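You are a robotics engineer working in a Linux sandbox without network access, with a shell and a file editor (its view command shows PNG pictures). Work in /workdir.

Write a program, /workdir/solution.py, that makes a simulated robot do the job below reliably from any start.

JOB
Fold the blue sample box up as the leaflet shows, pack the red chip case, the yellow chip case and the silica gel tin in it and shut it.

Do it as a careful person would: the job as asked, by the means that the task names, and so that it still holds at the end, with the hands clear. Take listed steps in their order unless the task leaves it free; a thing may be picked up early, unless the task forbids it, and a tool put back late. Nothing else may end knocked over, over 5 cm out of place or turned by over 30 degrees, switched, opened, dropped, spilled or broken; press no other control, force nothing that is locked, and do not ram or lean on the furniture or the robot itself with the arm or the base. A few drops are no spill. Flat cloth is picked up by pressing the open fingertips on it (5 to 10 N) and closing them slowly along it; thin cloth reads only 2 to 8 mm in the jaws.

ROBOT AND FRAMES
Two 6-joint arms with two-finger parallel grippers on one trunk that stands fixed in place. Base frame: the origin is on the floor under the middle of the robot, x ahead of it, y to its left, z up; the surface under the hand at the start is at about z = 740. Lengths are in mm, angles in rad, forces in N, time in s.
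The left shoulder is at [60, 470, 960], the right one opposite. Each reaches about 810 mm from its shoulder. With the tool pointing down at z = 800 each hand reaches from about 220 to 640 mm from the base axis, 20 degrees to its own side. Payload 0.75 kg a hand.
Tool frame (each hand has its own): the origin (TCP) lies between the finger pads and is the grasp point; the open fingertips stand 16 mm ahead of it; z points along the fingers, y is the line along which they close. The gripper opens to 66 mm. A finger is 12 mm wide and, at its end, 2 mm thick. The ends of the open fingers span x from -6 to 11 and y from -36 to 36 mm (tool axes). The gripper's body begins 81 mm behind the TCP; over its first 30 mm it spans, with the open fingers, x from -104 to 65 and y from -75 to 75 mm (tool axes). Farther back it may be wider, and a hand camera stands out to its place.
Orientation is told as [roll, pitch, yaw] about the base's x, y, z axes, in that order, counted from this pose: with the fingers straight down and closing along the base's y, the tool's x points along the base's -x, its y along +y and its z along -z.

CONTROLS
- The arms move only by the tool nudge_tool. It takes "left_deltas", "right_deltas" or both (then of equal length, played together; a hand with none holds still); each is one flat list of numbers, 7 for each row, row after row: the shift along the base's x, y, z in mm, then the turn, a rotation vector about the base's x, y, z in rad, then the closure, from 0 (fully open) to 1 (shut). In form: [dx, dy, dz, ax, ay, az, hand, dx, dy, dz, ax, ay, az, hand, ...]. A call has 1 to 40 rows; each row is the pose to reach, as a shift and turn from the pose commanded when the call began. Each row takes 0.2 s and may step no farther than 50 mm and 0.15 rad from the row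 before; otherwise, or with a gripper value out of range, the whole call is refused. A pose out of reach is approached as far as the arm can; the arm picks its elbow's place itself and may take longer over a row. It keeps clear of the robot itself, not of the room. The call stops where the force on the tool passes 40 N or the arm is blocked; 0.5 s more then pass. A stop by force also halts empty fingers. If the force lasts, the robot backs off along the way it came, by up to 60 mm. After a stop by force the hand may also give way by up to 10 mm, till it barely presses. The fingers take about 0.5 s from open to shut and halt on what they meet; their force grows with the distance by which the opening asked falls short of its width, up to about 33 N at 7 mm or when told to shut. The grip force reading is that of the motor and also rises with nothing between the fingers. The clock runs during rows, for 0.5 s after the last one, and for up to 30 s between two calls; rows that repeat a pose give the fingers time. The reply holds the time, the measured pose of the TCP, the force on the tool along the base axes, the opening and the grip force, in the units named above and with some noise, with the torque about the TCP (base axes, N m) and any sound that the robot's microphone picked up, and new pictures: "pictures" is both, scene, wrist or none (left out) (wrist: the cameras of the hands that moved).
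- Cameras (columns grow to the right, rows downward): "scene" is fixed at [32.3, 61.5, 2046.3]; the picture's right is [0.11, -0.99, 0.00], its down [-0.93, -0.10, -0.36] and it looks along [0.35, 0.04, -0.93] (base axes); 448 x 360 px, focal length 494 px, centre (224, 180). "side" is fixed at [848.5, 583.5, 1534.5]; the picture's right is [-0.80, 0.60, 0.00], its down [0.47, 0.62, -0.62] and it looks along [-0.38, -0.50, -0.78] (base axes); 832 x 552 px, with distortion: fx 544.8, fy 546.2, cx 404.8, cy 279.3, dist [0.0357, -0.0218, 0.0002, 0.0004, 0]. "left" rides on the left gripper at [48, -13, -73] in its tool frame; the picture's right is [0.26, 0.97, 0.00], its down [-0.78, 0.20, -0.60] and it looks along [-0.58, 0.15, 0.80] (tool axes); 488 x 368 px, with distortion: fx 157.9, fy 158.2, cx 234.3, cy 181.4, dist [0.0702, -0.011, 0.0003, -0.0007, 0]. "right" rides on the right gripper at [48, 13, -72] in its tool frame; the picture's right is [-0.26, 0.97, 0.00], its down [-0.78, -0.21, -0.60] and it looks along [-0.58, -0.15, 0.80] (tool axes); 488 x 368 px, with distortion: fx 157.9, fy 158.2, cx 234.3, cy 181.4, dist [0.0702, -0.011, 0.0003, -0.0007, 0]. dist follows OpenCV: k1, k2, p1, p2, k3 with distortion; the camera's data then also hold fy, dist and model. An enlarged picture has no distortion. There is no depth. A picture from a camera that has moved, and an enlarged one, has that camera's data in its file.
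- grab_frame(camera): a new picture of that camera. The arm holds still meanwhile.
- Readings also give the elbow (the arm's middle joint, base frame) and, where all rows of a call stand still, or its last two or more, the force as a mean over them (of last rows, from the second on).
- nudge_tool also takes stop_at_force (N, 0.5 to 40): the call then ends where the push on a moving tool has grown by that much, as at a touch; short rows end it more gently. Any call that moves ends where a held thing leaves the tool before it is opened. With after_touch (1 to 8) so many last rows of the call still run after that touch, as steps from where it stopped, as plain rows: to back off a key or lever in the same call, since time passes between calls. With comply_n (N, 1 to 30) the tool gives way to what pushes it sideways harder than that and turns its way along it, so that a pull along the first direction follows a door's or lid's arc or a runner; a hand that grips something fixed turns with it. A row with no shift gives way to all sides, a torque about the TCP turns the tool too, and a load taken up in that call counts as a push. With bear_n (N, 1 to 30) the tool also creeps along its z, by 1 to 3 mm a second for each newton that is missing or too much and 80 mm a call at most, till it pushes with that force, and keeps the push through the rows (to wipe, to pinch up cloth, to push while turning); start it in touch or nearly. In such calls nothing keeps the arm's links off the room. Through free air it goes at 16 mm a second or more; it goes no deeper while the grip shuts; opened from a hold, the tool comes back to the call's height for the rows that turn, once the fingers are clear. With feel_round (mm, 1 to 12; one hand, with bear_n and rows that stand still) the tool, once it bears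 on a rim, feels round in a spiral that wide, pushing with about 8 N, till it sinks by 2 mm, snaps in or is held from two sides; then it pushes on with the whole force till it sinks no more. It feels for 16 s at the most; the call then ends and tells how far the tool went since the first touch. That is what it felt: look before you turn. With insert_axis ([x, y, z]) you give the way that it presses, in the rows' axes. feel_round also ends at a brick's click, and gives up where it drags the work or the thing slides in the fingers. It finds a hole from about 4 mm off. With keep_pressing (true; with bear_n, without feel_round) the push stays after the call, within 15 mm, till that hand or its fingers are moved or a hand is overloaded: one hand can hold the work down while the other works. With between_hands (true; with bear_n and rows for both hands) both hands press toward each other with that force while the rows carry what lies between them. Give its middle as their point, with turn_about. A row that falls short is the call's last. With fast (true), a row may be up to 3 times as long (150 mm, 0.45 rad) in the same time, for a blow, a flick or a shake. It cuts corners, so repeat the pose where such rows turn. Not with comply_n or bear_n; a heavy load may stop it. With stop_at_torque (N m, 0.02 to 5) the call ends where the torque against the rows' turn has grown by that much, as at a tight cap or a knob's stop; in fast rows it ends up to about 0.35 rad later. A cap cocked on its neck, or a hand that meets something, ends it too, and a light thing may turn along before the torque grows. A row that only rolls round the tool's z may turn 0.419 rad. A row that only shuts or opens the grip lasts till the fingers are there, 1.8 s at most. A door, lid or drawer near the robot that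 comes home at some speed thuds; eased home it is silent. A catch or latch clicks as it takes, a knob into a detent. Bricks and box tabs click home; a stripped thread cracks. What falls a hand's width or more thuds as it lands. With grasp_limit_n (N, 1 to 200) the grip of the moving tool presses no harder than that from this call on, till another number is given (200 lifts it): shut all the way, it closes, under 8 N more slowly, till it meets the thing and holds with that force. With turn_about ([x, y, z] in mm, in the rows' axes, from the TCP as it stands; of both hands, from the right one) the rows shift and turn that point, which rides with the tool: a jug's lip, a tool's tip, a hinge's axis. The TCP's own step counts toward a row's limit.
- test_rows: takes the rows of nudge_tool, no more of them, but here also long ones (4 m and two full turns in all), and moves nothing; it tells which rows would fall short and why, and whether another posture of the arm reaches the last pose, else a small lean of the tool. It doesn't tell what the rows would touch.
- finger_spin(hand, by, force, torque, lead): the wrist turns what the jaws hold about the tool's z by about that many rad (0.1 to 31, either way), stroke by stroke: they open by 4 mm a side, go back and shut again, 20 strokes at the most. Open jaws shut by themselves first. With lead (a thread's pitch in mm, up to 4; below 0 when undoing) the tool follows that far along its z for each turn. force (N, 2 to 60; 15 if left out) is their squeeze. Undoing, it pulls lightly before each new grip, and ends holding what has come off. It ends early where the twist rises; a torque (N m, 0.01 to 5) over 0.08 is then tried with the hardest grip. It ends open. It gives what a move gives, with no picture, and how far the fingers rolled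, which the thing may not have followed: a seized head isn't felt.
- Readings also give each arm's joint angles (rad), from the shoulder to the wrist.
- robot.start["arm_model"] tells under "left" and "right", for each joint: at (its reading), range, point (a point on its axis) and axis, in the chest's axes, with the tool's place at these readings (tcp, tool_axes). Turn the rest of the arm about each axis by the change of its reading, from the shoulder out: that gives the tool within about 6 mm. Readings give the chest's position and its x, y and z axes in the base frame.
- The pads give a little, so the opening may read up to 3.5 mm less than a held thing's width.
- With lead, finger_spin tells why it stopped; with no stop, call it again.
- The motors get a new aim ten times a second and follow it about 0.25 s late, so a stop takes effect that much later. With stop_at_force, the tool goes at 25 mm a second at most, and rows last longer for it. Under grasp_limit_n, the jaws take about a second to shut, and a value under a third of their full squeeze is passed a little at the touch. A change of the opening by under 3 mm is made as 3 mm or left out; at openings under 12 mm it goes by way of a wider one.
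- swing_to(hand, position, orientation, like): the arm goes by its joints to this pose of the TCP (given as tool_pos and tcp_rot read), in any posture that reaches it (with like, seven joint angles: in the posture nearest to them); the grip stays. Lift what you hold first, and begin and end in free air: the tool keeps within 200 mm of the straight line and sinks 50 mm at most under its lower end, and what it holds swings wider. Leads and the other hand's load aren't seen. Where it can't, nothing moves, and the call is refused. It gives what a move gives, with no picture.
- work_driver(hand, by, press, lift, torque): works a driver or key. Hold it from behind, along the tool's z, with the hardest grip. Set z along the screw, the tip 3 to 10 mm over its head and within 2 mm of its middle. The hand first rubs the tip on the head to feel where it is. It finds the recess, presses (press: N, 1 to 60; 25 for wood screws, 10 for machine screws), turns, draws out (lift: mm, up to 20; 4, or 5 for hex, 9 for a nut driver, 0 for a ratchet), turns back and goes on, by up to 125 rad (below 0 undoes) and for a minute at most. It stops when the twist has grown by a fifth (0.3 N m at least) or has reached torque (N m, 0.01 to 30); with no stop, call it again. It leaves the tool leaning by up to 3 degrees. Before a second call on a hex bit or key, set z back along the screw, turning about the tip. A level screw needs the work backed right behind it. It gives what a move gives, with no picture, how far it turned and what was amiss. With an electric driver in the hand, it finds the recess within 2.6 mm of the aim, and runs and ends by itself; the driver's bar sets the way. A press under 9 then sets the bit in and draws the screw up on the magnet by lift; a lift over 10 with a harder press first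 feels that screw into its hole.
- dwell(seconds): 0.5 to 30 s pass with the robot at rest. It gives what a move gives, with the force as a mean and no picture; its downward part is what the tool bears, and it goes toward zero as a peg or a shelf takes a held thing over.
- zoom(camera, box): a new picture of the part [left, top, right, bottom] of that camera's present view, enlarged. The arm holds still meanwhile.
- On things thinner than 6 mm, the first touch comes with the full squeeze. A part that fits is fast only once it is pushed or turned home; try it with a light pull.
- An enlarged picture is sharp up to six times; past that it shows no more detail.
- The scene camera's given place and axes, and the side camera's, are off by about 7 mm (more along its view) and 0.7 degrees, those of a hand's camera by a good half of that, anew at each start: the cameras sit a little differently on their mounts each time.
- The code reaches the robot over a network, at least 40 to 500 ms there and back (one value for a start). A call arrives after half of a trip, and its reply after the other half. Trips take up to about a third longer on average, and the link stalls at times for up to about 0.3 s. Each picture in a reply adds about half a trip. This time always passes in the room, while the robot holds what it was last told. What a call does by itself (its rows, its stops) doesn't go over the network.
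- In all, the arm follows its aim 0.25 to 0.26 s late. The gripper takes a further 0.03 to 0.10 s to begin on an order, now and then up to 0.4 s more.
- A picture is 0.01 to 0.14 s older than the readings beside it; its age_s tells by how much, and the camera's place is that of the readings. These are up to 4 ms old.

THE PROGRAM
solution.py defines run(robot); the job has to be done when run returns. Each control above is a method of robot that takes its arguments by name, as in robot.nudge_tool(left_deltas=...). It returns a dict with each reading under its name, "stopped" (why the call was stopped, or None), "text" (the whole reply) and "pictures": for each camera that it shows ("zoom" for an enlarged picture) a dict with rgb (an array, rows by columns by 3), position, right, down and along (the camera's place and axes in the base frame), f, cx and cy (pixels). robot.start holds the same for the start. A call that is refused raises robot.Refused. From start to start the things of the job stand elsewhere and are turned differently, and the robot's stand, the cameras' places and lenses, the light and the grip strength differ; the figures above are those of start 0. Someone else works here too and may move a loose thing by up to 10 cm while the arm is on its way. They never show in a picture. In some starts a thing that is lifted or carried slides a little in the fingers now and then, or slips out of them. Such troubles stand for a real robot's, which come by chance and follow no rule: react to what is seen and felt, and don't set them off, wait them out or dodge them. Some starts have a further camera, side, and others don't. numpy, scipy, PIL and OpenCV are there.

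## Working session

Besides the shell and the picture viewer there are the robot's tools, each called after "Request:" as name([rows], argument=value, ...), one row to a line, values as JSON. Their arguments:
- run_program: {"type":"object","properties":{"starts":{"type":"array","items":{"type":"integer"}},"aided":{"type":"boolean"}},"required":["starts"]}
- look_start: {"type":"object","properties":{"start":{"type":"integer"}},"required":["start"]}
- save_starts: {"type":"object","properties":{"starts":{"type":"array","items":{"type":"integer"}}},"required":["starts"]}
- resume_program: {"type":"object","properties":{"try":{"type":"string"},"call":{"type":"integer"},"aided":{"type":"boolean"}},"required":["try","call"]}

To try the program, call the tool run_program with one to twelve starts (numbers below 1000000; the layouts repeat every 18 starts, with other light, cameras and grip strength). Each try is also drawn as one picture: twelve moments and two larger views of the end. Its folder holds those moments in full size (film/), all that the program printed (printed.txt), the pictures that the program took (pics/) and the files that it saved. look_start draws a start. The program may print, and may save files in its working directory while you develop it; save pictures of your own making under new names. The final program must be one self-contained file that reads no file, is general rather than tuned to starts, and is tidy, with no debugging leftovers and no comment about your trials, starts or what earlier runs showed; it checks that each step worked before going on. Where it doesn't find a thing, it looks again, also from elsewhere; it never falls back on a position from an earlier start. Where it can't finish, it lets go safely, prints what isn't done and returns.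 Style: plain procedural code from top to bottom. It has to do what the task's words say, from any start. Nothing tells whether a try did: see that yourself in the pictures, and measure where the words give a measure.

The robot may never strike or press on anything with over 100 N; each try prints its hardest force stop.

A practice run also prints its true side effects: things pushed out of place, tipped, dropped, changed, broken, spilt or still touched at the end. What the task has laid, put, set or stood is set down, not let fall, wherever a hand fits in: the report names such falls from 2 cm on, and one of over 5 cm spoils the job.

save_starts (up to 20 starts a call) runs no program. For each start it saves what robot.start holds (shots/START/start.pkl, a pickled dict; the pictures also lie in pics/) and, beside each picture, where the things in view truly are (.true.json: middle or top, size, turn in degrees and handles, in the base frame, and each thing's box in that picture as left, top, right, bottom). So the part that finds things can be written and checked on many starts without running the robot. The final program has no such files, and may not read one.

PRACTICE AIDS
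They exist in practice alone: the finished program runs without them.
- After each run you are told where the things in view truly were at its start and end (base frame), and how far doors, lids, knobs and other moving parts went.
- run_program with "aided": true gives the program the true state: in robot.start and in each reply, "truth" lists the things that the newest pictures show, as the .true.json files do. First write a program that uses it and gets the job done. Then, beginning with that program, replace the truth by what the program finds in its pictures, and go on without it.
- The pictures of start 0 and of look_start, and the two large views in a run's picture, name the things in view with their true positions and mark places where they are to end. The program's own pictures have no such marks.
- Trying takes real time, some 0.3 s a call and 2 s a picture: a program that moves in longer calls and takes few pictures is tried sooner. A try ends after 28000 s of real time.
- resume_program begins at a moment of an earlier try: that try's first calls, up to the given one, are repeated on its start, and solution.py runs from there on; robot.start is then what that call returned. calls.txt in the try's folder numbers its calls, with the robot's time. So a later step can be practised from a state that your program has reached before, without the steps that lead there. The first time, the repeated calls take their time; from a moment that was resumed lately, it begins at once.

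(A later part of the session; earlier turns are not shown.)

```bash
cd /workdir && ls && wc -l src/*.py && cat src/p1.py
```

```text
dev
pics
runs
shots
solution.py
src
start0
tools
view
  319 src/p1.py
  360 src/p2.py
  110 src/p3.py
    0 src/p4.py
  409 src/p5.py
   75 src/p7.py
  128 src/tail.py
 1401 total
"""Folds the sample box, packs the two chip cases and the silica gel tin in it, and shuts it."""
from itertools import product

import cv2
import numpy as np
from numpy import radians as rad
from scipy.ndimage import map_coordinates
from scipy.spatial import ConvexHull
from scipy.spatial.transform import Rotation

# ---------------------------------------------------------------- basics

HANDS = ("left", "right")
SIGN = {"left": 1.0, "right": -1.0}
TABLE = 740.0
DOWN = np.diag([-1.0, 1.0, -1.0])
UP = np.array([0.0, 0.0, 1.0])
TIP = np.array([3.4, 0.0, 16.0])
OPEN = 66.0
JOINTS = [0, 1, 3, 4, 5, 6]
Q_LOW = np.array([-3.05, -1.81, 0.3, -3.05, -1.83, -3.05])
Q_HIGH = np.array([3.05, 1.22, 3.1, 3.05, 2.19, 3.05])
SAG = np.array([0, 0.00276, 0.0023, 0.006, 0.008, 0])
RUB = np.array([0.002, 0.003, 0.0027, 0.002, 0.003, 0.002])
RUB_LOAD = np.array([0, 0.0016, 0.0015, 0, 0, 0])
CREEP = np.array([0.2, 0.1, 0.25, 0.2, 0.2, 0.2])
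STIFF = np.array([73.0, 280, 300, 90, 140, 15])
S = {}


class Trouble(Exception):
    """A step has not gone as it should."""


def require(condition, trouble):
    if not condition:
        raise Trouble(trouble)


def unit(v):
    v = np.asarray(v, float)
    return v / np.linalg.norm(v)


def turn(v):
    return cv2.Rodrigues(np.asarray(v, float))[0]


def turn_of(R):
    return Rotation.from_matrix(R).as_rotvec()


def rot_x(a):
    c, s = np.cos(a), np.sin(a)
    return np.array([[1, 0, 0], [0, c, -s], [0, s, c]])


def rot_y(a):
    c, s = np.cos(a), np.sin(a)
    return np.array([[c, 0, s], [0, 1, 0], [-s, 0, c]])


def rot_z(a):
    c, s = np.cos(a), np.sin(a)
    return np.array([[c, -s, 0], [s, c, 0], [0, 0, 1]])


def wrap(a):
    return (a + np.pi) % (2 * np.pi) - np.pi


# ---------------------------------------------------------------- the arms' model

def chain(hand, q):
    """Joint axes, points on them, and the TCP's place and axes."""
    m = SIGN[hand]
    shoulder = np.array([60.0, 470.0 * m, 960.0])
    upper = rot_z(-m * q[0]) @ rot_y(q[1])
    elbow = shoulder + upper @ [59.7, 0, 299.9]
    fore = upper @ rot_y(q[2])
    wrist = elbow + 299.85 * fore[:, 2]
    palm = fore @ rot_z(-m * q[3]) @ rot_y(q[4])
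    R = palm @ rot_z(-m * q[5])
    axes = np.array([-m * UP, upper[:, 1], upper[:, 1], -m * fore[:, 2], palm[:, 1], -m * R[:, 2]])
    points = np.array([shoulder, shoulder, elbow, elbow, wrist, wrist])
    return axes, points, wrist + 199.75 * R[:, 2], R


def torques(axes, points, at, force):
    return (axes * np.cross((at - points) / 1000, force)).sum(1)


def weight_torques(hand, q):
    axes, points, _, R = chain(hand, q)
    shoulder, elbow, wrist = points[1], points[2], points[4]
    masses = [(0.79, 0.25 * shoulder + 0.75 * elbow, 2), (0.73, 0.37 * elbow + 0.63 * wrist, 3),
              (0.7, wrist + R @ [-8, 0, 104], 6)]
    return sum(torques(axes, points, at, -9.81 * kg * UP) * (np.arange(6) < n) for kg, at, n in masses)


def true_pose(hand, q, errors=None, load=None):
    """Where the TCP truly is at these joint readings."""
    e = S["errors"][hand] if errors is None else errors
    load = weight_torques(hand, q) if load is None else load
    _, points, p, R = chain(hand, q + e[:6] + e[6:12] * load)
    lean = turn([e[15], e[16], 0])
    return points[0] + e[12:15] + lean @ (p - points[0]), lean @ R


def ideal_joints(hand, p, R):
    m = SIGN[hand]
    w = p - 199.75 * R[:, 2] - [60.0, 470.0 * m, 960.0]
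    upper, fore, bend = np.hypot(59.7, 299.9), 299.85, np.arctan2(59.7, 299.9)
    heading = np.arctan2(w[1], w[0])
    elbow = np.arccos(np.clip((w @ w - upper ** 2 - fore ** 2) / (2 * upper * fore), -1, 0.99))
    lift = np.arctan2(np.hypot(w[0], w[1]), w[2]) - np.arctan2(fore * np.sin(elbow), upper + fore * np.cos(elbow))
    M = (rot_z(heading) @ rot_y(lift + elbow)).T @ R
    return np.array([-m * heading, lift - bend, elbow + bend, -m * np.arctan2(M[1, 2], M[0, 2]),
                     np.arccos(np.clip(M[2, 2], -1, 1)), -m * np.arctan2(M[2, 1], -M[2, 0])])


def joints_for(hand, tip, R, q, hold=0.0):
    """The joint readings that truly put the fingertips here; hold resists changes of the wrist's joints from q."""
    start, q = q, q.copy()
    damping = np.array([3, 3, 3, hold, 3, hold]) ** 2
    for _ in range(20):
        p, turned = true_pose(hand, q)
        now = p + turned @ TIP
        miss = np.r_[tip - now, 40 * turn_of(R @ turned.T)]
        axes, points, _, _ = chain(hand, q + S["errors"][hand][:6])
        J = np.hstack([np.cross(axes, now - points), 40 * axes]).T
        step = np.linalg.solve(J.T @ J + np.diag(damping) + np.eye(6), J.T @ miss + damping * (start - q) * (hold > 0))
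        q = np.clip(q + step * min(1, 0.4 / (np.abs(step).max() + 1e-9)), Q_LOW, Q_HIGH)
        if np.abs(step).max() < 2e-4:
            break
    return q, np.linalg.norm(miss)


def posture(hand, tip, R):
    """The joints for this pose, with the wrist bent the usual way."""
    return joints_for(hand, tip, R, np.clip(ideal_joints(hand, tip - R @ TIP, R), Q_LOW, Q_HIGH), 2.0)[0]


def reach_with(hand, tip, q):
    """Puts the fingertips here by the first three joints alone."""
    q = q.copy()
    for _ in range(12):
        p, R = true_pose(hand, q)
        axes, points, _, _ = chain(hand, q)
        J = np.cross(axes[:3], p + R @ TIP - points[:3]).T
        step = np.linalg.solve(J.T @ J + 900 * np.eye(3), J.T @ (tip - p - R @ TIP))
        q[:3] = np.clip(q[:3] + step, Q_LOW[:3], Q_HIGH[:3])
        if np.abs(step).max() < 2e-4:
            break
    return q


# ---------------------------------------------------------------- moving

def read_pose(reply, hand):
    R = Rotation.from_euler("xyz", reply[hand + "_tcp_rot"]).as_matrix() @ DOWN
    return np.array(reply[hand + "_tool_pos"], float), R


def take(reply):
    """Notes a reply's readings, with the joint angles sharpened by the finer reading of the TCP."""
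    for hand in HANDS:
        if hand + "_joint angles" in reply:
            q = np.array(reply[hand + "_joint angles"], float)[JOINTS]
            axes, points, p, _ = chain(hand, q)
            J = np.cross(axes, p - points).T
            miss = np.array(reply[hand + "_tool_pos"]) - p
            S["q"][hand] = q + J.T @ np.linalg.solve(J @ J.T + 300 ** 2 * np.eye(3), miss)
            S["gap"][hand] = reply[hand + "_finger_gap"]
    S["clicked"] |= "click" in str(reply.get("heard"))
    return reply


def order(control, **arguments):
    try:
        return take(getattr(S["robot"], control)(**arguments))
    except S["robot"].Refused as refusal:
        raise Trouble(f"{control} was refused: {refusal}") from refusal


def tip_now(hand):
    p, R = true_pose(hand, S["q"][hand])
    return p + R @ TIP, R


def aim_for(hand, q, way, push):
    """The joint aim that brings the soft, rubbing joints to q, coming this way and pushing so."""
    load = weight_torques(hand, q)
    axes, points, p, R = chain(hand, q)
    return (q - SAG * load + way * (RUB + RUB_LOAD * np.abs(load))
            + torques(axes, points, p + R @ TIP, push) / STIFF)


def send(aims, grips, **options):
    """Plays joint aims (one list a hand) as rows of nudge_tool."""
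    hands = list(aims)
    rows = {h: [] for h in hands}
    last = {h: S["aim"][h] for h in hands}
    for k in range(len(aims[hands[0]])):
        legs = {}
        for h in hands:
            (p0, R0), last[h] = last[h], chain(h, aims[h][k])[2:]
            legs[h] = (p0, R0, last[h][0] - p0, turn_of(last[h][1] @ R0.T))
        parts = 1 + int(max(max(np.linalg.norm(leg[2]) / 49, np.linalg.norm(leg[3]) / 0.145) for leg in legs.values()))
        for h, (p0, R0, shift, swing) in legs.items():
            rows[h] += [(p0 + shift * t, turn(swing * t) @ R0, grips[h][k]) for t in np.arange(1, parts + 1) / parts]
    total = len(rows[hands[0]])
    size = int(np.ceil(total / np.ceil(total / 40)))
    for first in range(0, total, size):
        call, ends = {k: v for k, v in options.items() if k != "pictures" or first + size >= total}, {}
        for h in hands:
            p0, R0 = S["aim"][h]
            flat = []
            for p, R, grip in rows[h][first:first + size]:
                flat += [*(p - p0), *turn_of(R @ R0.T), grip]
            call[h + "_deltas"], ends[h] = [float(v) for v in flat], ((p, R), grip)
        reply = order("nudge_tool", **call)
        for h in hands:
            S["aim"][h], S["grip"][h] = ends[h]
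            if reply["stopped"]:
                S["aim"][h], S["push"][h] = chain(h, aim_for(h, S["q"][h], 0, np.zeros(3)))[2:], np.zeros(3)
                S["grip"][h] = 1 - S["gap"][h] / OPEN if ends[h][1] < 1 else 1.0
        require(not reply["stopped"], reply["stopped"])
    return reply


def play(paths, rest=1, **options):
    """Follows paths of (joints, grip, push), one a hand, making up for sag and friction."""
    count = max(len(path) for path in paths.values())
    aims, grips = {h: [] for h in paths}, {h: [] for h in paths}
    before = {h: (S["q"][h], S["grip"][h], S["push"][h]) for h in paths}
    ways = {h: np.zeros(6) for h in paths}

    def add(states):
        for h, (q, grip, push) in states.items():
            aims[h].append(aim_for(h, q, ways[h], push))
            grips[h].append(grip)
    for k in range(count + rest):
        here = {h: path[min(k, len(path) - 1)] for h, path in paths.items()}
        old = ways
        ways = {h: np.clip((1 - CREEP) * old[h] + (here[h][0] - before[h][0]) / 0.001, -1, 1) for h in paths}
        if any(np.abs(ways[h] - old[h])[:3].max() > 0.9 for h in paths):
            add(before)
        add(here)
        before = here
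    ways = {h: np.zeros(6) for h in paths}
    add(before)
    for h in paths:
        p, R = true_pose(h, before[h][0])
        S["goal"][h], S["push"][h] = (p + R @ TIP, R), before[h][2]
    return send(aims, grips, **options)


def to(p, R=None, gap=None, push=(0, 0, 0), step=30, free=False):
    """A way point for the point between the fingertips, step mm a row; a free move turns the wrist joint by joint."""
    return {"p": np.asarray(p, float), "R": R, "gap": gap, "push": np.asarray(push, float), "step": step, "free": free}


def leg(hand, start, w, least):
    """The joints, grip, push and pose of each row from this start to a way point."""
    q, grip, push, p, R = start
    R1 = R if w["R"] is None else w["R"]
    grip1 = grip if w["gap"] is None else float(np.clip(1 - w["gap"] / OPEN, 0, 1))
    q0, q1 = q, posture(hand, w["p"], R1) if w["free"] else q
    swing, rows = turn_of(R1 @ R.T), []
    n = int(0.99 + max(least, np.linalg.norm(w["p"] - p) / w["step"], np.linalg.norm(swing) / min(0.125, 0.015 * w["step"]),
                       np.abs(q1 - q0).max() / 0.2, np.linalg.norm(w["push"] - push) / 2.5, abs(grip1 - grip) * 3))
    for t in np.arange(1, n + 1) / n:
        pose = p + (w["p"] - p) * t, turn(swing * t) @ R
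        if w["free"]:
            q = reach_with(hand, pose[0], np.r_[q[:3], (q0 + (q1 - q0) * t)[3:]])
        else:
            q, miss = joints_for(hand, *pose, q, 8.0)
            require(miss < 15, f"a place is out of the {hand} hand's reach")
        rows.append((q, grip + (grip1 - grip) * t, push + (w["push"] - push) * t, *pose))
    return rows


def move(routes, **options):
    """Takes the hands through their way points; they reach their first, their second and so on together."""
    paths = {h: [(S["q"][h], S["grip"][h], S["push"][h], *tip_now(h))] for h in routes}
    for k in range(max(len(route) for route in routes.values())):
        going = [h for h in routes if k < len(routes[h])]
        rows = max(len(leg(h, paths[h][-1], routes[h][k], 1)) for h in going)
        for h in going:
            paths[h] += leg(h, paths[h][-1], routes[h][k], rows)
    reply = play({h: [row[:3] for row in path[1:]] for h, path in paths.items()}, **options)
    for h, route in routes.items():
        if route[-1]["free"]:
            anchor(h)
    return reply


def anchor(hand):
    """After a move through free air: a clear miss shows that the robot's command has shifted against the aim."""
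    (goal, R_goal), (p, R), (aim, R_aim) = S["goal"][hand], tip_now(hand), S["aim"][hand]
    twist = R @ R_goal.T
    if np.linalg.norm(p - goal) > 3 or np.linalg.norm(turn_of(twist)) > 0.04:
        S["aim"][hand] = aim + p - R @ TIP - goal + R_goal @ TIP, twist @ R_aim


def attitude(heading, tilt, roll):
    """Tool axes: leaning tilt degrees from straight down toward heading, then rolled about the fingers."""
    return rot_z(np.radians(heading)) @ rot_y(-np.radians(tilt)) @ DOWN @ rot_z(np.radians(roll))


def swing(hand, q):
    p, R = chain(hand, q)[2:]
    like = np.insert(q, 2, 0.0)
    order("swing_to", hand=hand, position=p.tolist(), like=like.tolist(),
          orientation=Rotation.from_matrix(R @ DOWN).as_euler("xyz").tolist())
    S["aim"][hand], S["push"][hand] = (p, R), np.zeros(3)
```

```bash
cd /workdir && cat src/p2.py
```

```text
# ---------------------------------------------------------------- the box's model
# Box frame: origin under the middle of the floor panel, v toward the lid, z up, and u across,
# from the side of the hand nearer the lid ("-") to that of the hand nearer the front ("+").

CARD = 2.7


def both_halves(half):
    return half + [(-u, v) for u, v in half[::-1]]


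def make_panels():
    """name, parent, a point of the crease, the crease's axis, outline in the flat blank."""
    panels = [
        ("floor", None, (0, 0), (1, 0), both_halves([(81.5, -86.6), (81.5, 86.6)])),
        ("front", "floor", (0, -86.6), (-1, 0), both_halves([(81.5, -86.6), (83.1, -92), (83.1, -137.6)])),
        ("top", "front", (0, -137.6), (-1, 0), both_halves([(78.7, -137.6), (78.5, -144.4)])),
        ("inner", "top", (0, -144.4), (-1, 0),
         both_halves([(78.5, -144.4), (75, -192), (63, -192), (60, -195), (30, -195), (27, -192)])),
        ("back", "floor", (0, 86.6), (1, 0), both_halves([(81.5, 86.6), (81.5, 137.5)])),
        ("lid", "back", (0, 137.5), (1, 0), both_halves([(77.8, 137.5), (77.8, 300.4)])),
        ("flap", "lid", (0, 300.4), (1, 0), both_halves([(72, 300.4), (60.2, 342)]))]
    wing = [(77, 143.8), (85.7, 145.4), (93.5, 150.5), (103, 160.6), (111.7, 174), (120.1, 190.7), (120.1, 276), (77, 293)]
    ear = [(84.8, 83.2), (84.8, 141.5), (120.2, 141.5), (130.6, 121.5), (130.6, 83.2)]
    for s, tag in ((-1, "-"), (1, "+")):
        panels += [
            ("side" + tag, "floor", (81.5 * s, 0), (0, -s),
             [(u * s, v) for u, v in [(81.5, -83.2), (132.7, -83.2), (132.7, 83.2), (81.5, 83.2)]]),
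            ("front_ear" + tag, "side" + tag, (0, -83.2), (-1, 0), [(u * s, -v) for u, v in ear]),
            ("back_ear" + tag, "side" + tag, (0, 83.2), (1, 0), [(u * s, v) for u, v in ear]),
            ("wing" + tag, "lid", (77 * s, 0), (0, -s), [(u * s, v) for u, v in wing])]
    return panels


PANELS = make_panels()
PART = {panel[0]: i for i, panel in enumerate(PANELS)}


def make_blank():
    """The flat blank as a picture of panel numbers, 1 mm a pixel, with the origin at (400, 400)."""
    blank = np.full((801, 801), 99, np.uint8)
    for i, panel in enumerate(PANELS):
        cv2.fillPoly(blank, [np.round(np.array(panel[4])[:, ::-1] + 400).astype(np.int32)], i)
    return blank


BLANK = make_blank()


def panel_at(flat):
    cell = np.clip(np.round(flat[..., :2] + 400), 0, 800).astype(int)
    return BLANK[cell[..., 0], cell[..., 1]]


def make_rim():
    """Points along the panels' outlines: panel, place, outward direction."""
    rim = []
    for i, panel in enumerate(PANELS):
        poly = np.array(panel[4], float)
        sense = np.sign(cv2.contourArea(poly.astype(np.float32), True))
        for a, b in zip(poly, np.roll(poly, -1, 0)):
            length = np.linalg.norm(b - a)
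            if length > 7:
                d = (b - a) / length
                for t in np.linspace(1.5, length - 1.5, 2 * max(1, int(length / 6)) + 1)[1::2]:
                    rim.append([i, *(a + d * t), CARD / 2, sense * d[1], -sense * d[0], 0])
    rim = np.array(rim)
    return rim[:, 0].astype(int), rim[:, 1:4], rim[:, 4:7]


RIM_PANEL, RIM_AT, RIM_OUT = make_rim()
RIM_CUT = panel_at(RIM_AT + 1.5 * RIM_OUT) == 99


def panel_frames(box):
    """box = x, y, yaw and the fold of each panel after the floor; gives each panel's turn and shift."""
    Rs, ts = [rot_z(box[2]) * [S["mirror"], 1, 1]], [np.array([box[0], box[1], TABLE])]
    for i, (_, parent, at, axis, _) in enumerate(PANELS[1:], 1):
        Q = rot_x(axis[0] * box[2 + i]) if axis[0] else rot_y(axis[1] * box[2 + i])
        pivot = np.array([*at, CARD / 2])
        Rs.append(Rs[PART[parent]] @ Q)
        ts.append(ts[PART[parent]] + Rs[PART[parent]] @ (pivot - Q @ pivot))
    return np.array(Rs), np.array(ts)


def placed(frames, panels, flat):
    """Points of the flat blank, carried along by their panels."""
    return np.einsum("nij,nj->ni", frames[0][panels], flat) + frames[1][panels]


def rim_points(box):
    return placed(panel_frames(box), RIM_PANEL, RIM_AT)


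def box_hulls(box):
    Rs, ts = panel_frames(box)
    return [np.array([[u, v, CARD / 2] for u, v in panel[4]]) @ R.T + t for panel, R, t in zip(PANELS, Rs, ts)]


def first_hit(frames, eye, points):
    """How far beyond each point the sight line through it first meets the card; below 0 where it is hidden."""
    length = np.linalg.norm(points - eye, axis=1)
    origins = np.einsum("pi,pij->pj", eye - frames[1], frames[0])[:, None]
    rays = np.einsum("ni,pij->pnj", (points - eye) / length[:, None], frames[0])
    far = (CARD / 2 - origins[..., 2]) / (rays[..., 2] + 1e-9)
    hits = (panel_at(origins + far[..., None] * rays) == np.arange(len(PANELS))[:, None]) & (far > 0)
    return np.where(hits, far, np.inf).min(0) - length


def named(name):
    """The places in the box's state of the folds with this name; without its sign it means both."""
    return [2 + i for part, i in PART.items() if name in (part, part.rstrip("+-"))]


def folds(name):
    return np.degrees(S["box"][named(name)])


def expect(**angles):
    for name, angle in angles.items():
        S["box"][named(name)] = rad(angle)


# ---------------------------------------------------------------- the hands' shape and room

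def block(xs, ys, zs):
    return np.array(list(product(xs, ys, zs)), float)


FINGER = np.vstack([block((-2, 9), (0, 2), (16,)), block((-27, 28), (3, 23), (-45,)), block((-22, 22), (5, 25), (-81,))])
BODY = {hand: [block((-24, 24), (-75, 75), (-81, -115)), block((20, 63), np.array([-13, 13]) - 13 * SIGN[hand], (-64, -92)),
               block((-106, -20), (-22, 22), (-84, -135)), block((-30, 30), (-30, 30), (-115, -220))] for hand in HANDS}
FINGER_FACES = ConvexHull(FINGER).equations
BODY_FACES = {hand: [ConvexHull(piece).equations for piece in BODY[hand]] for hand in HANDS}
STAND = block((100, 140, 180), np.arange(-650, 651, 15), (770, 835))


def arm_hulls(hand, q, gap):
    """Convex pieces of the gripper, the two fingers first, and of the arm."""
    p, R = true_pose(hand, q)
    pieces = [(FINGER + [0, gap / 2, 0]) * [1, s, 1] for s in (1, -1)] + BODY[hand]
    points = chain(hand, q + S["errors"][hand][:6])[1] + S["errors"][hand][12:15]
    cube = block((-28, 28), (-28, 28), (-28, 28))
    return [piece @ R.T + p for piece in pieces] + [np.vstack([cube + points[2], cube + points[4]]),
                                                    np.vstack([1.5 * cube + points[1], 1.5 * cube + points[2]])]


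def ease(hand, tip, R, near=STAND[:1], gap=None):
    """The least margin of a pose to the arm's limits and to these points; with a gap, the fingers count too."""
    p = tip - R @ TIP
    q = np.degrees(ideal_joints(hand, p, R))
    stretch = np.linalg.norm(p - 199.75 * R[:, 2] - [60, 470 * SIGN[hand], 960])
    least = min((600 - stretch) / 1.5, 1.5 * (q[4] - 10), 2 * (122 - q[4]), 172 - np.abs(q[[2, 3, 5]]).max(), 2 * (68 - q[1]),
                (np.vstack(BODY[hand]) @ R[2]).min() + p[2] - TABLE)
    if least < -10:
        return least
    local = (np.vstack([STAND, near]) - p) @ R
    local = local[np.linalg.norm(local, axis=1) < 260]
    rooms = [(local, faces, 0) for faces in BODY_FACES[hand]]
    if gap is not None:
        rooms.append((np.column_stack([local[:, 0], np.abs(local[:, 1]) - gap / 2, local[:, 2]]), FINGER_FACES, 8))
    return min([least] + [(points @ faces[:, :3].T + faces[:, 3]).max(1).min(initial=99) + extra for points, faces, extra in rooms])


# ---------------------------------------------------------------- pictures

def make_view(name, picture):
    """A picture without distortion, with all that is needed to place its camera."""
    rgb, f = picture["rgb"], picture["f"]
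    if "dist" in picture:
        K = np.array([[f, 0, picture["cx"] - 0.5], [0, picture.get("fy", f), picture["cy"] - 0.5], [0, 0, 1]])
        ideal = K.copy()
        ideal[1, 1] = f
        maps = cv2.initUndistortRectifyMap(K, np.asarray(picture["dist"], float), None, ideal, rgb.shape[1::-1], cv2.CV_32FC1)
        rgb = cv2.remap(rgb, *maps, cv2.INTER_CUBIC)
    U, _, V = np.linalg.svd(np.column_stack([picture[k] for k in ("right", "down", "along")]))
    rgb = cv2.GaussianBlur(rgb.astype(np.float32), (0, 0), 0.7)
    return {"name": name, "rgb": rgb, "blue": rgb[..., 2] - rgb[..., 0], "bright": rgb.mean(2),
            "f": f, "centre": np.array([picture["cx"], picture["cy"]]) - 0.5,
            "read": (np.array(picture["position"], float), U @ V), "q": dict(S["q"]), "gap": dict(S["gap"]),
            "load": weight_torques(name, S["q"][name]) if name in HANDS else None}


def views_of(reply):
    return [make_view(name, picture) for name, picture in reply["pictures"].items()]


def scene():
    return make_view("scene", order("grab_frame", camera="scene")["pictures"]["scene"])


def scene_around(points, margin):
    """An enlarged picture of the scene camera that holds these points."""
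    wide = S["wide"]
    camera = camera_of(wide)
    px = project(wide, camera, points)
    pad = margin * wide["f"] / np.linalg.norm(np.mean(points, 0) - camera[0])
    size = np.array(wide["rgb"].shape[1::-1], float)
    low = np.clip(px.min(0) - pad, 0, size - 40)
    high = np.clip(px.max(0) + pad, low + 40, size)
    reply = order("zoom", camera="scene", box=[float(v) for v in (*low, *high)])
    return make_view("scene", reply["pictures"]["zoom"])


def camera_of(view, errors=None):
    """The camera's true place and axes."""
    name, (at, axes) = view["name"], view["read"]
    e = S["errors"][name] if errors is None else errors
    if name not in HANDS:
        return at + e[:3], turn(e[3:]) @ axes
    p0, R0 = chain(name, view["q"][name])[2:]
    p, R = true_pose(name, view["q"][name], e, view["load"])
    return p + R @ (R0.T @ (at - p0) + e[17:20]), R @ turn(e[20:23]) @ R0.T @ axes


def project(view, camera, points):
    local = (np.atleast_2d(points) - camera[0]) @ camera[1]
    return view["centre"] + view["f"] * local[:, :2] / np.maximum(local[:, 2:], 1e-3)


def robot_mask(view, camera):
    """The pixels that the arms may cover."""
    mask, near = np.zeros(view["rgb"].shape[:2], np.uint8), 12.0
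    for hand in HANDS:
        hulls = arm_hulls(hand, view["q"][hand], view["gap"][hand])
        for hull in hulls[:2] if hand == view["name"] else hulls:
            local = (hull - camera[0]) @ camera[1]
            ahead, behind = local[local[:, 2] >= near], local[local[:, 2] < near]
            local = np.array(list(ahead) + [a + (b - a) * (a[2] - near) / (a[2] - b[2]) for a in ahead for b in behind])
            if len(local) > 2:
                px = np.round(view["centre"] + view["f"] * local[:, :2] / local[:, 2:]).astype(np.int32)
                cv2.fillPoly(mask, [cv2.convexHull(px)], 1)
    return cv2.dilate(mask, np.ones((5, 5), np.uint8))


def sample(image, px, fill=0.0, order=1):
    return map_coordinates(image, [px[..., 1], px[..., 0]], order=order, cval=fill)


def is_blue(blue, bright):
    return blue > 12 + 0.12 * bright


def plan_of(view, image, xs, ys, z=TABLE):
    """The picture as it lies on a level plane: rows along x, columns along y."""
    X, Y = np.meshgrid(xs, ys, indexing="ij")
    px = project(view, camera_of(view), np.column_stack([X.ravel(), Y.ravel(), np.full(X.size, z)]))
    px = np.clip(px, -99, 9999).reshape(*X.shape, 2).astype(np.float32)
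    return cv2.remap(image, px[..., 0], px[..., 1], cv2.INTER_LINEAR)


# ---------------------------------------------------------------- finding the box

def model_edges(view, camera, box, inner):
    """Where the box's blue should end in a view: at its outline and, if inner, at the brown cut edges within it."""
    frames = panel_frames(box)
    world, face = placed(frames, RIM_PANEL, RIM_AT), frames[0][RIM_PANEL][:, :, 2]
    out = np.einsum("nij,nj->ni", frames[0][RIM_PANEL], RIM_OUT)
    depth = (world - camera[0]) @ camera[1][:, 2]
    pixel, along = np.maximum(depth, 20) / view["f"], np.cross(out, face)
    across = np.cross(along, world - camera[0])
    sight = np.linalg.norm(across, axis=1) / np.linalg.norm(world - camera[0], axis=1)
    across /= np.linalg.norm(across, axis=1)[:, None] + 1e-9
    cut = RIM_CUT & (((camera[0] - world) * out).sum(1) > 0)
    slant, spread = (face * across).sum(1), (out * across).sum(1)
    seen = (depth > 20) & (sight > 0.4) & (first_hit(frames, camera[0], world + 0.8 * out) > -4)
    found = []
    for way in (1, -1):
        side = np.where(cut, -1, 1) * way * np.sign(slant)
        corner = world + face * (side * CARD / 2)[:, None]
        def card(mm):
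            return np.isfinite(first_hit(frames, camera[0], corner + across * (way * mm)[:, None]))
        outline = (way * spread > 0.12) & ~card(1 + 2 * pixel) & ~card(3.5 + 3 * pixel)
        stripe = inner & cut & (CARD * np.abs(slant) > 1.8 * pixel) & card(-1.5 - pixel)
        for i in np.flatnonzero(seen & (outline | stripe)):
            found.append([RIM_PANEL[i], *(RIM_AT[i] + [0, 0, side[i] * CARD / 2]), *corner[i], *along[i], *(way * across[i]), outline[i]])
    found = np.array(found).reshape(-1, 14)
    px = project(view, camera, found[:, 4:7])
    normal = (project(view, camera, found[:, 4:7] + found[:, 7:10]) - px)[:, ::-1] * [1, -1]
    normal *= np.sign(((project(view, camera, found[:, 4:7] + found[:, 10:13]) - px) * normal).sum(1))[:, None]
    return found[:, 0].astype(int), found[:, 1:4], px, normal / (np.linalg.norm(normal, axis=1)[:, None] + 1e-9), found[:, 13] > 0


def find_edges(view, camera, box, reach):
    """Matches the model's edges with the places where the picture's blue ends, within reach pixels."""
    panel, flat, px, normal, outline = model_edges(view, camera, box, reach <= 8)
    steps = np.arange(-reach - 3, reach + 3.01, 0.5)
    line = px[:, None] + steps[None, :, None] * normal[:, None]
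    blue, bright = sample(view["blue"], line), sample(view["bright"], line)
    hidden = sample(robot_mask(view, camera), line, 1, 0)
    beyond = np.where(outline[:, None], blue[:, 12:], np.minimum(blue[:, 9:-3], blue[:, 11:-1]))
    good = (is_blue(blue[:, :-12], bright[:, :-12]) & (beyond < 0.45 * blue[:, :-12])
            & (bright[:, 12:] > 0.45 * bright[:, :-12]) & (hidden[:, 12:] + hidden[:, :-12] == 0))
    drop = np.where(good, blue[:, 4:-8] - blue[:, 8:-4], 0)
    best, rows = (drop * (1 - 0.5 * np.abs(steps[6:-6]) / reach)).argmax(1), np.arange(len(px))
    found = (drop[rows, best] > 6) & (best > 0) & (best < drop.shape[1] - 1)
    near = np.clip(best[:, None] + np.arange(-3, 4), 0, drop.shape[1] - 1)
    weight = np.maximum(drop[rows[:, None], near] - 0.5 * drop[rows, best][:, None], 0) + 1e-9
    shift = (weight * steps[6:-6][near]).sum(1) / weight.sum(1)
    return {"panel": panel[found], "flat": flat[found], "normal": normal[found], "px": (px + shift[:, None] * normal)[found],
            "sought": panel[hidden[:, len(steps) // 2] == 0]}


def fit_edges(views, start, spread, unpack, reaches):
    """Robust least squares over the values that unpack(view, x) turns into a camera and a box.
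    Also gives, for each panel, how many edge points were met and how many were sought."""
    x = start.copy()
    for reach in reaches:
        edges, slopes = [find_edges(view, *unpack(view, x), reach) for view in views], []
        for view, e in zip(views, edges):
            def misses(y):
                camera, box = unpack(view, y)
                return ((project(view, camera, placed(panel_frames(box), e["panel"], e["flat"])) - e["px"]) * e["normal"]).sum(1)
            r = misses(x)
            J = np.zeros((len(r), len(x)))
            for i in view["uses"][spread[view["uses"]] > 0]:
                J[:, i] = (misses(x + 0.01 * spread * (np.arange(len(x)) == i)) - r) / 0.01
            slopes.append((r, J))
        r, J = np.concatenate([s[0] for s in slopes]), np.vstack([s[1] for s in slopes])
        prior = np.divide(x - start, spread, out=np.zeros(len(x)), where=spread > 0)
        step = np.zeros(len(x))
        for _ in range(6):
            w = 1 / (1 + ((r + J @ step) / (0.3 * reach)) ** 2) / (0.5 * reach) ** 2
            step = -np.linalg.solve(J.T @ (J * w[:, None]) + np.eye(len(x)), J.T @ (w * r) + prior)
        x += step * spread
    met = np.concatenate([e["panel"] for e in edges])[np.abs(r + J @ step) < 1.3]
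    return x, np.bincount(met, minlength=len(PANELS)), np.bincount(np.concatenate([e["sought"] for e in edges]), minlength=len(PANELS))


def search_box(view, box):
    """Tries all places and turns of the box, folded as given, on the blue of a view from above."""
    cell, half = 4.0, 95
    xs, ys = np.arange(230 - half * cell, 680 + half * cell, cell), np.arange(-400 - half * cell, 400 + half * cell, cell)
    score = np.where(is_blue(view["blue"], view["bright"]), 1, -1).astype(np.float32) * (robot_mask(view, camera_of(view)) == 0)
    plan, eye, best = plan_of(view, score, xs, ys), camera_of(view)[0] - [420, 0, TABLE], (-np.inf, box)
    for yaw in rad(np.arange(0, 360, 3)):
        shape = np.zeros((2 * half + 1,) * 2, np.uint8)
        for hull in box_hulls(np.r_[0, 0, yaw, box[3:]]):
            shadow = eye + (hull - [0, 0, TABLE] - eye) * eye[2] / (eye[2] + TABLE - hull[:, 2:])
            cv2.fillPoly(shape, [np.round(shadow[:, 1::-1] / cell + half).astype(np.int32)], 1)
        pattern = 2.0 * shape - cv2.dilate(shape, np.ones((11, 11), np.uint8))
        match = cv2.matchTemplate(plan, pattern.astype(np.float32), cv2.TM_CCORR) / np.abs(pattern).sum()
        i, j = np.unravel_index(match.argmax(), match.shape)
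        if match[i, j] > best[0]:
            best = (match[i, j], np.r_[xs[i + half], ys[j + half], yaw, box[3:]])
    return best[1]


def fit_all(views, box, box_spread, spreads, reaches):
    """Fits the box and, as far as their spreads let them, the errors of the cameras and arms."""
    ends = np.cumsum([len(box)] + [len(s) for s in spreads.values()])
    span = {name: slice(a, b) for name, a, b in zip(spreads, ends, ends[1:])}
    for view in views:
        view["uses"] = np.r_[0:len(box), span[view["name"]]]
    x, met, sought = fit_edges(views, np.concatenate([box] + [S["errors"][name] for name in spreads]),
                               np.concatenate([box_spread, *spreads.values()]),
                               lambda view, x: (camera_of(view, x[span[view["name"]]]), x[:len(box)]), reaches)
    return x[:len(box)], {name: x[span[name]] for name in spreads}, met, sought
```

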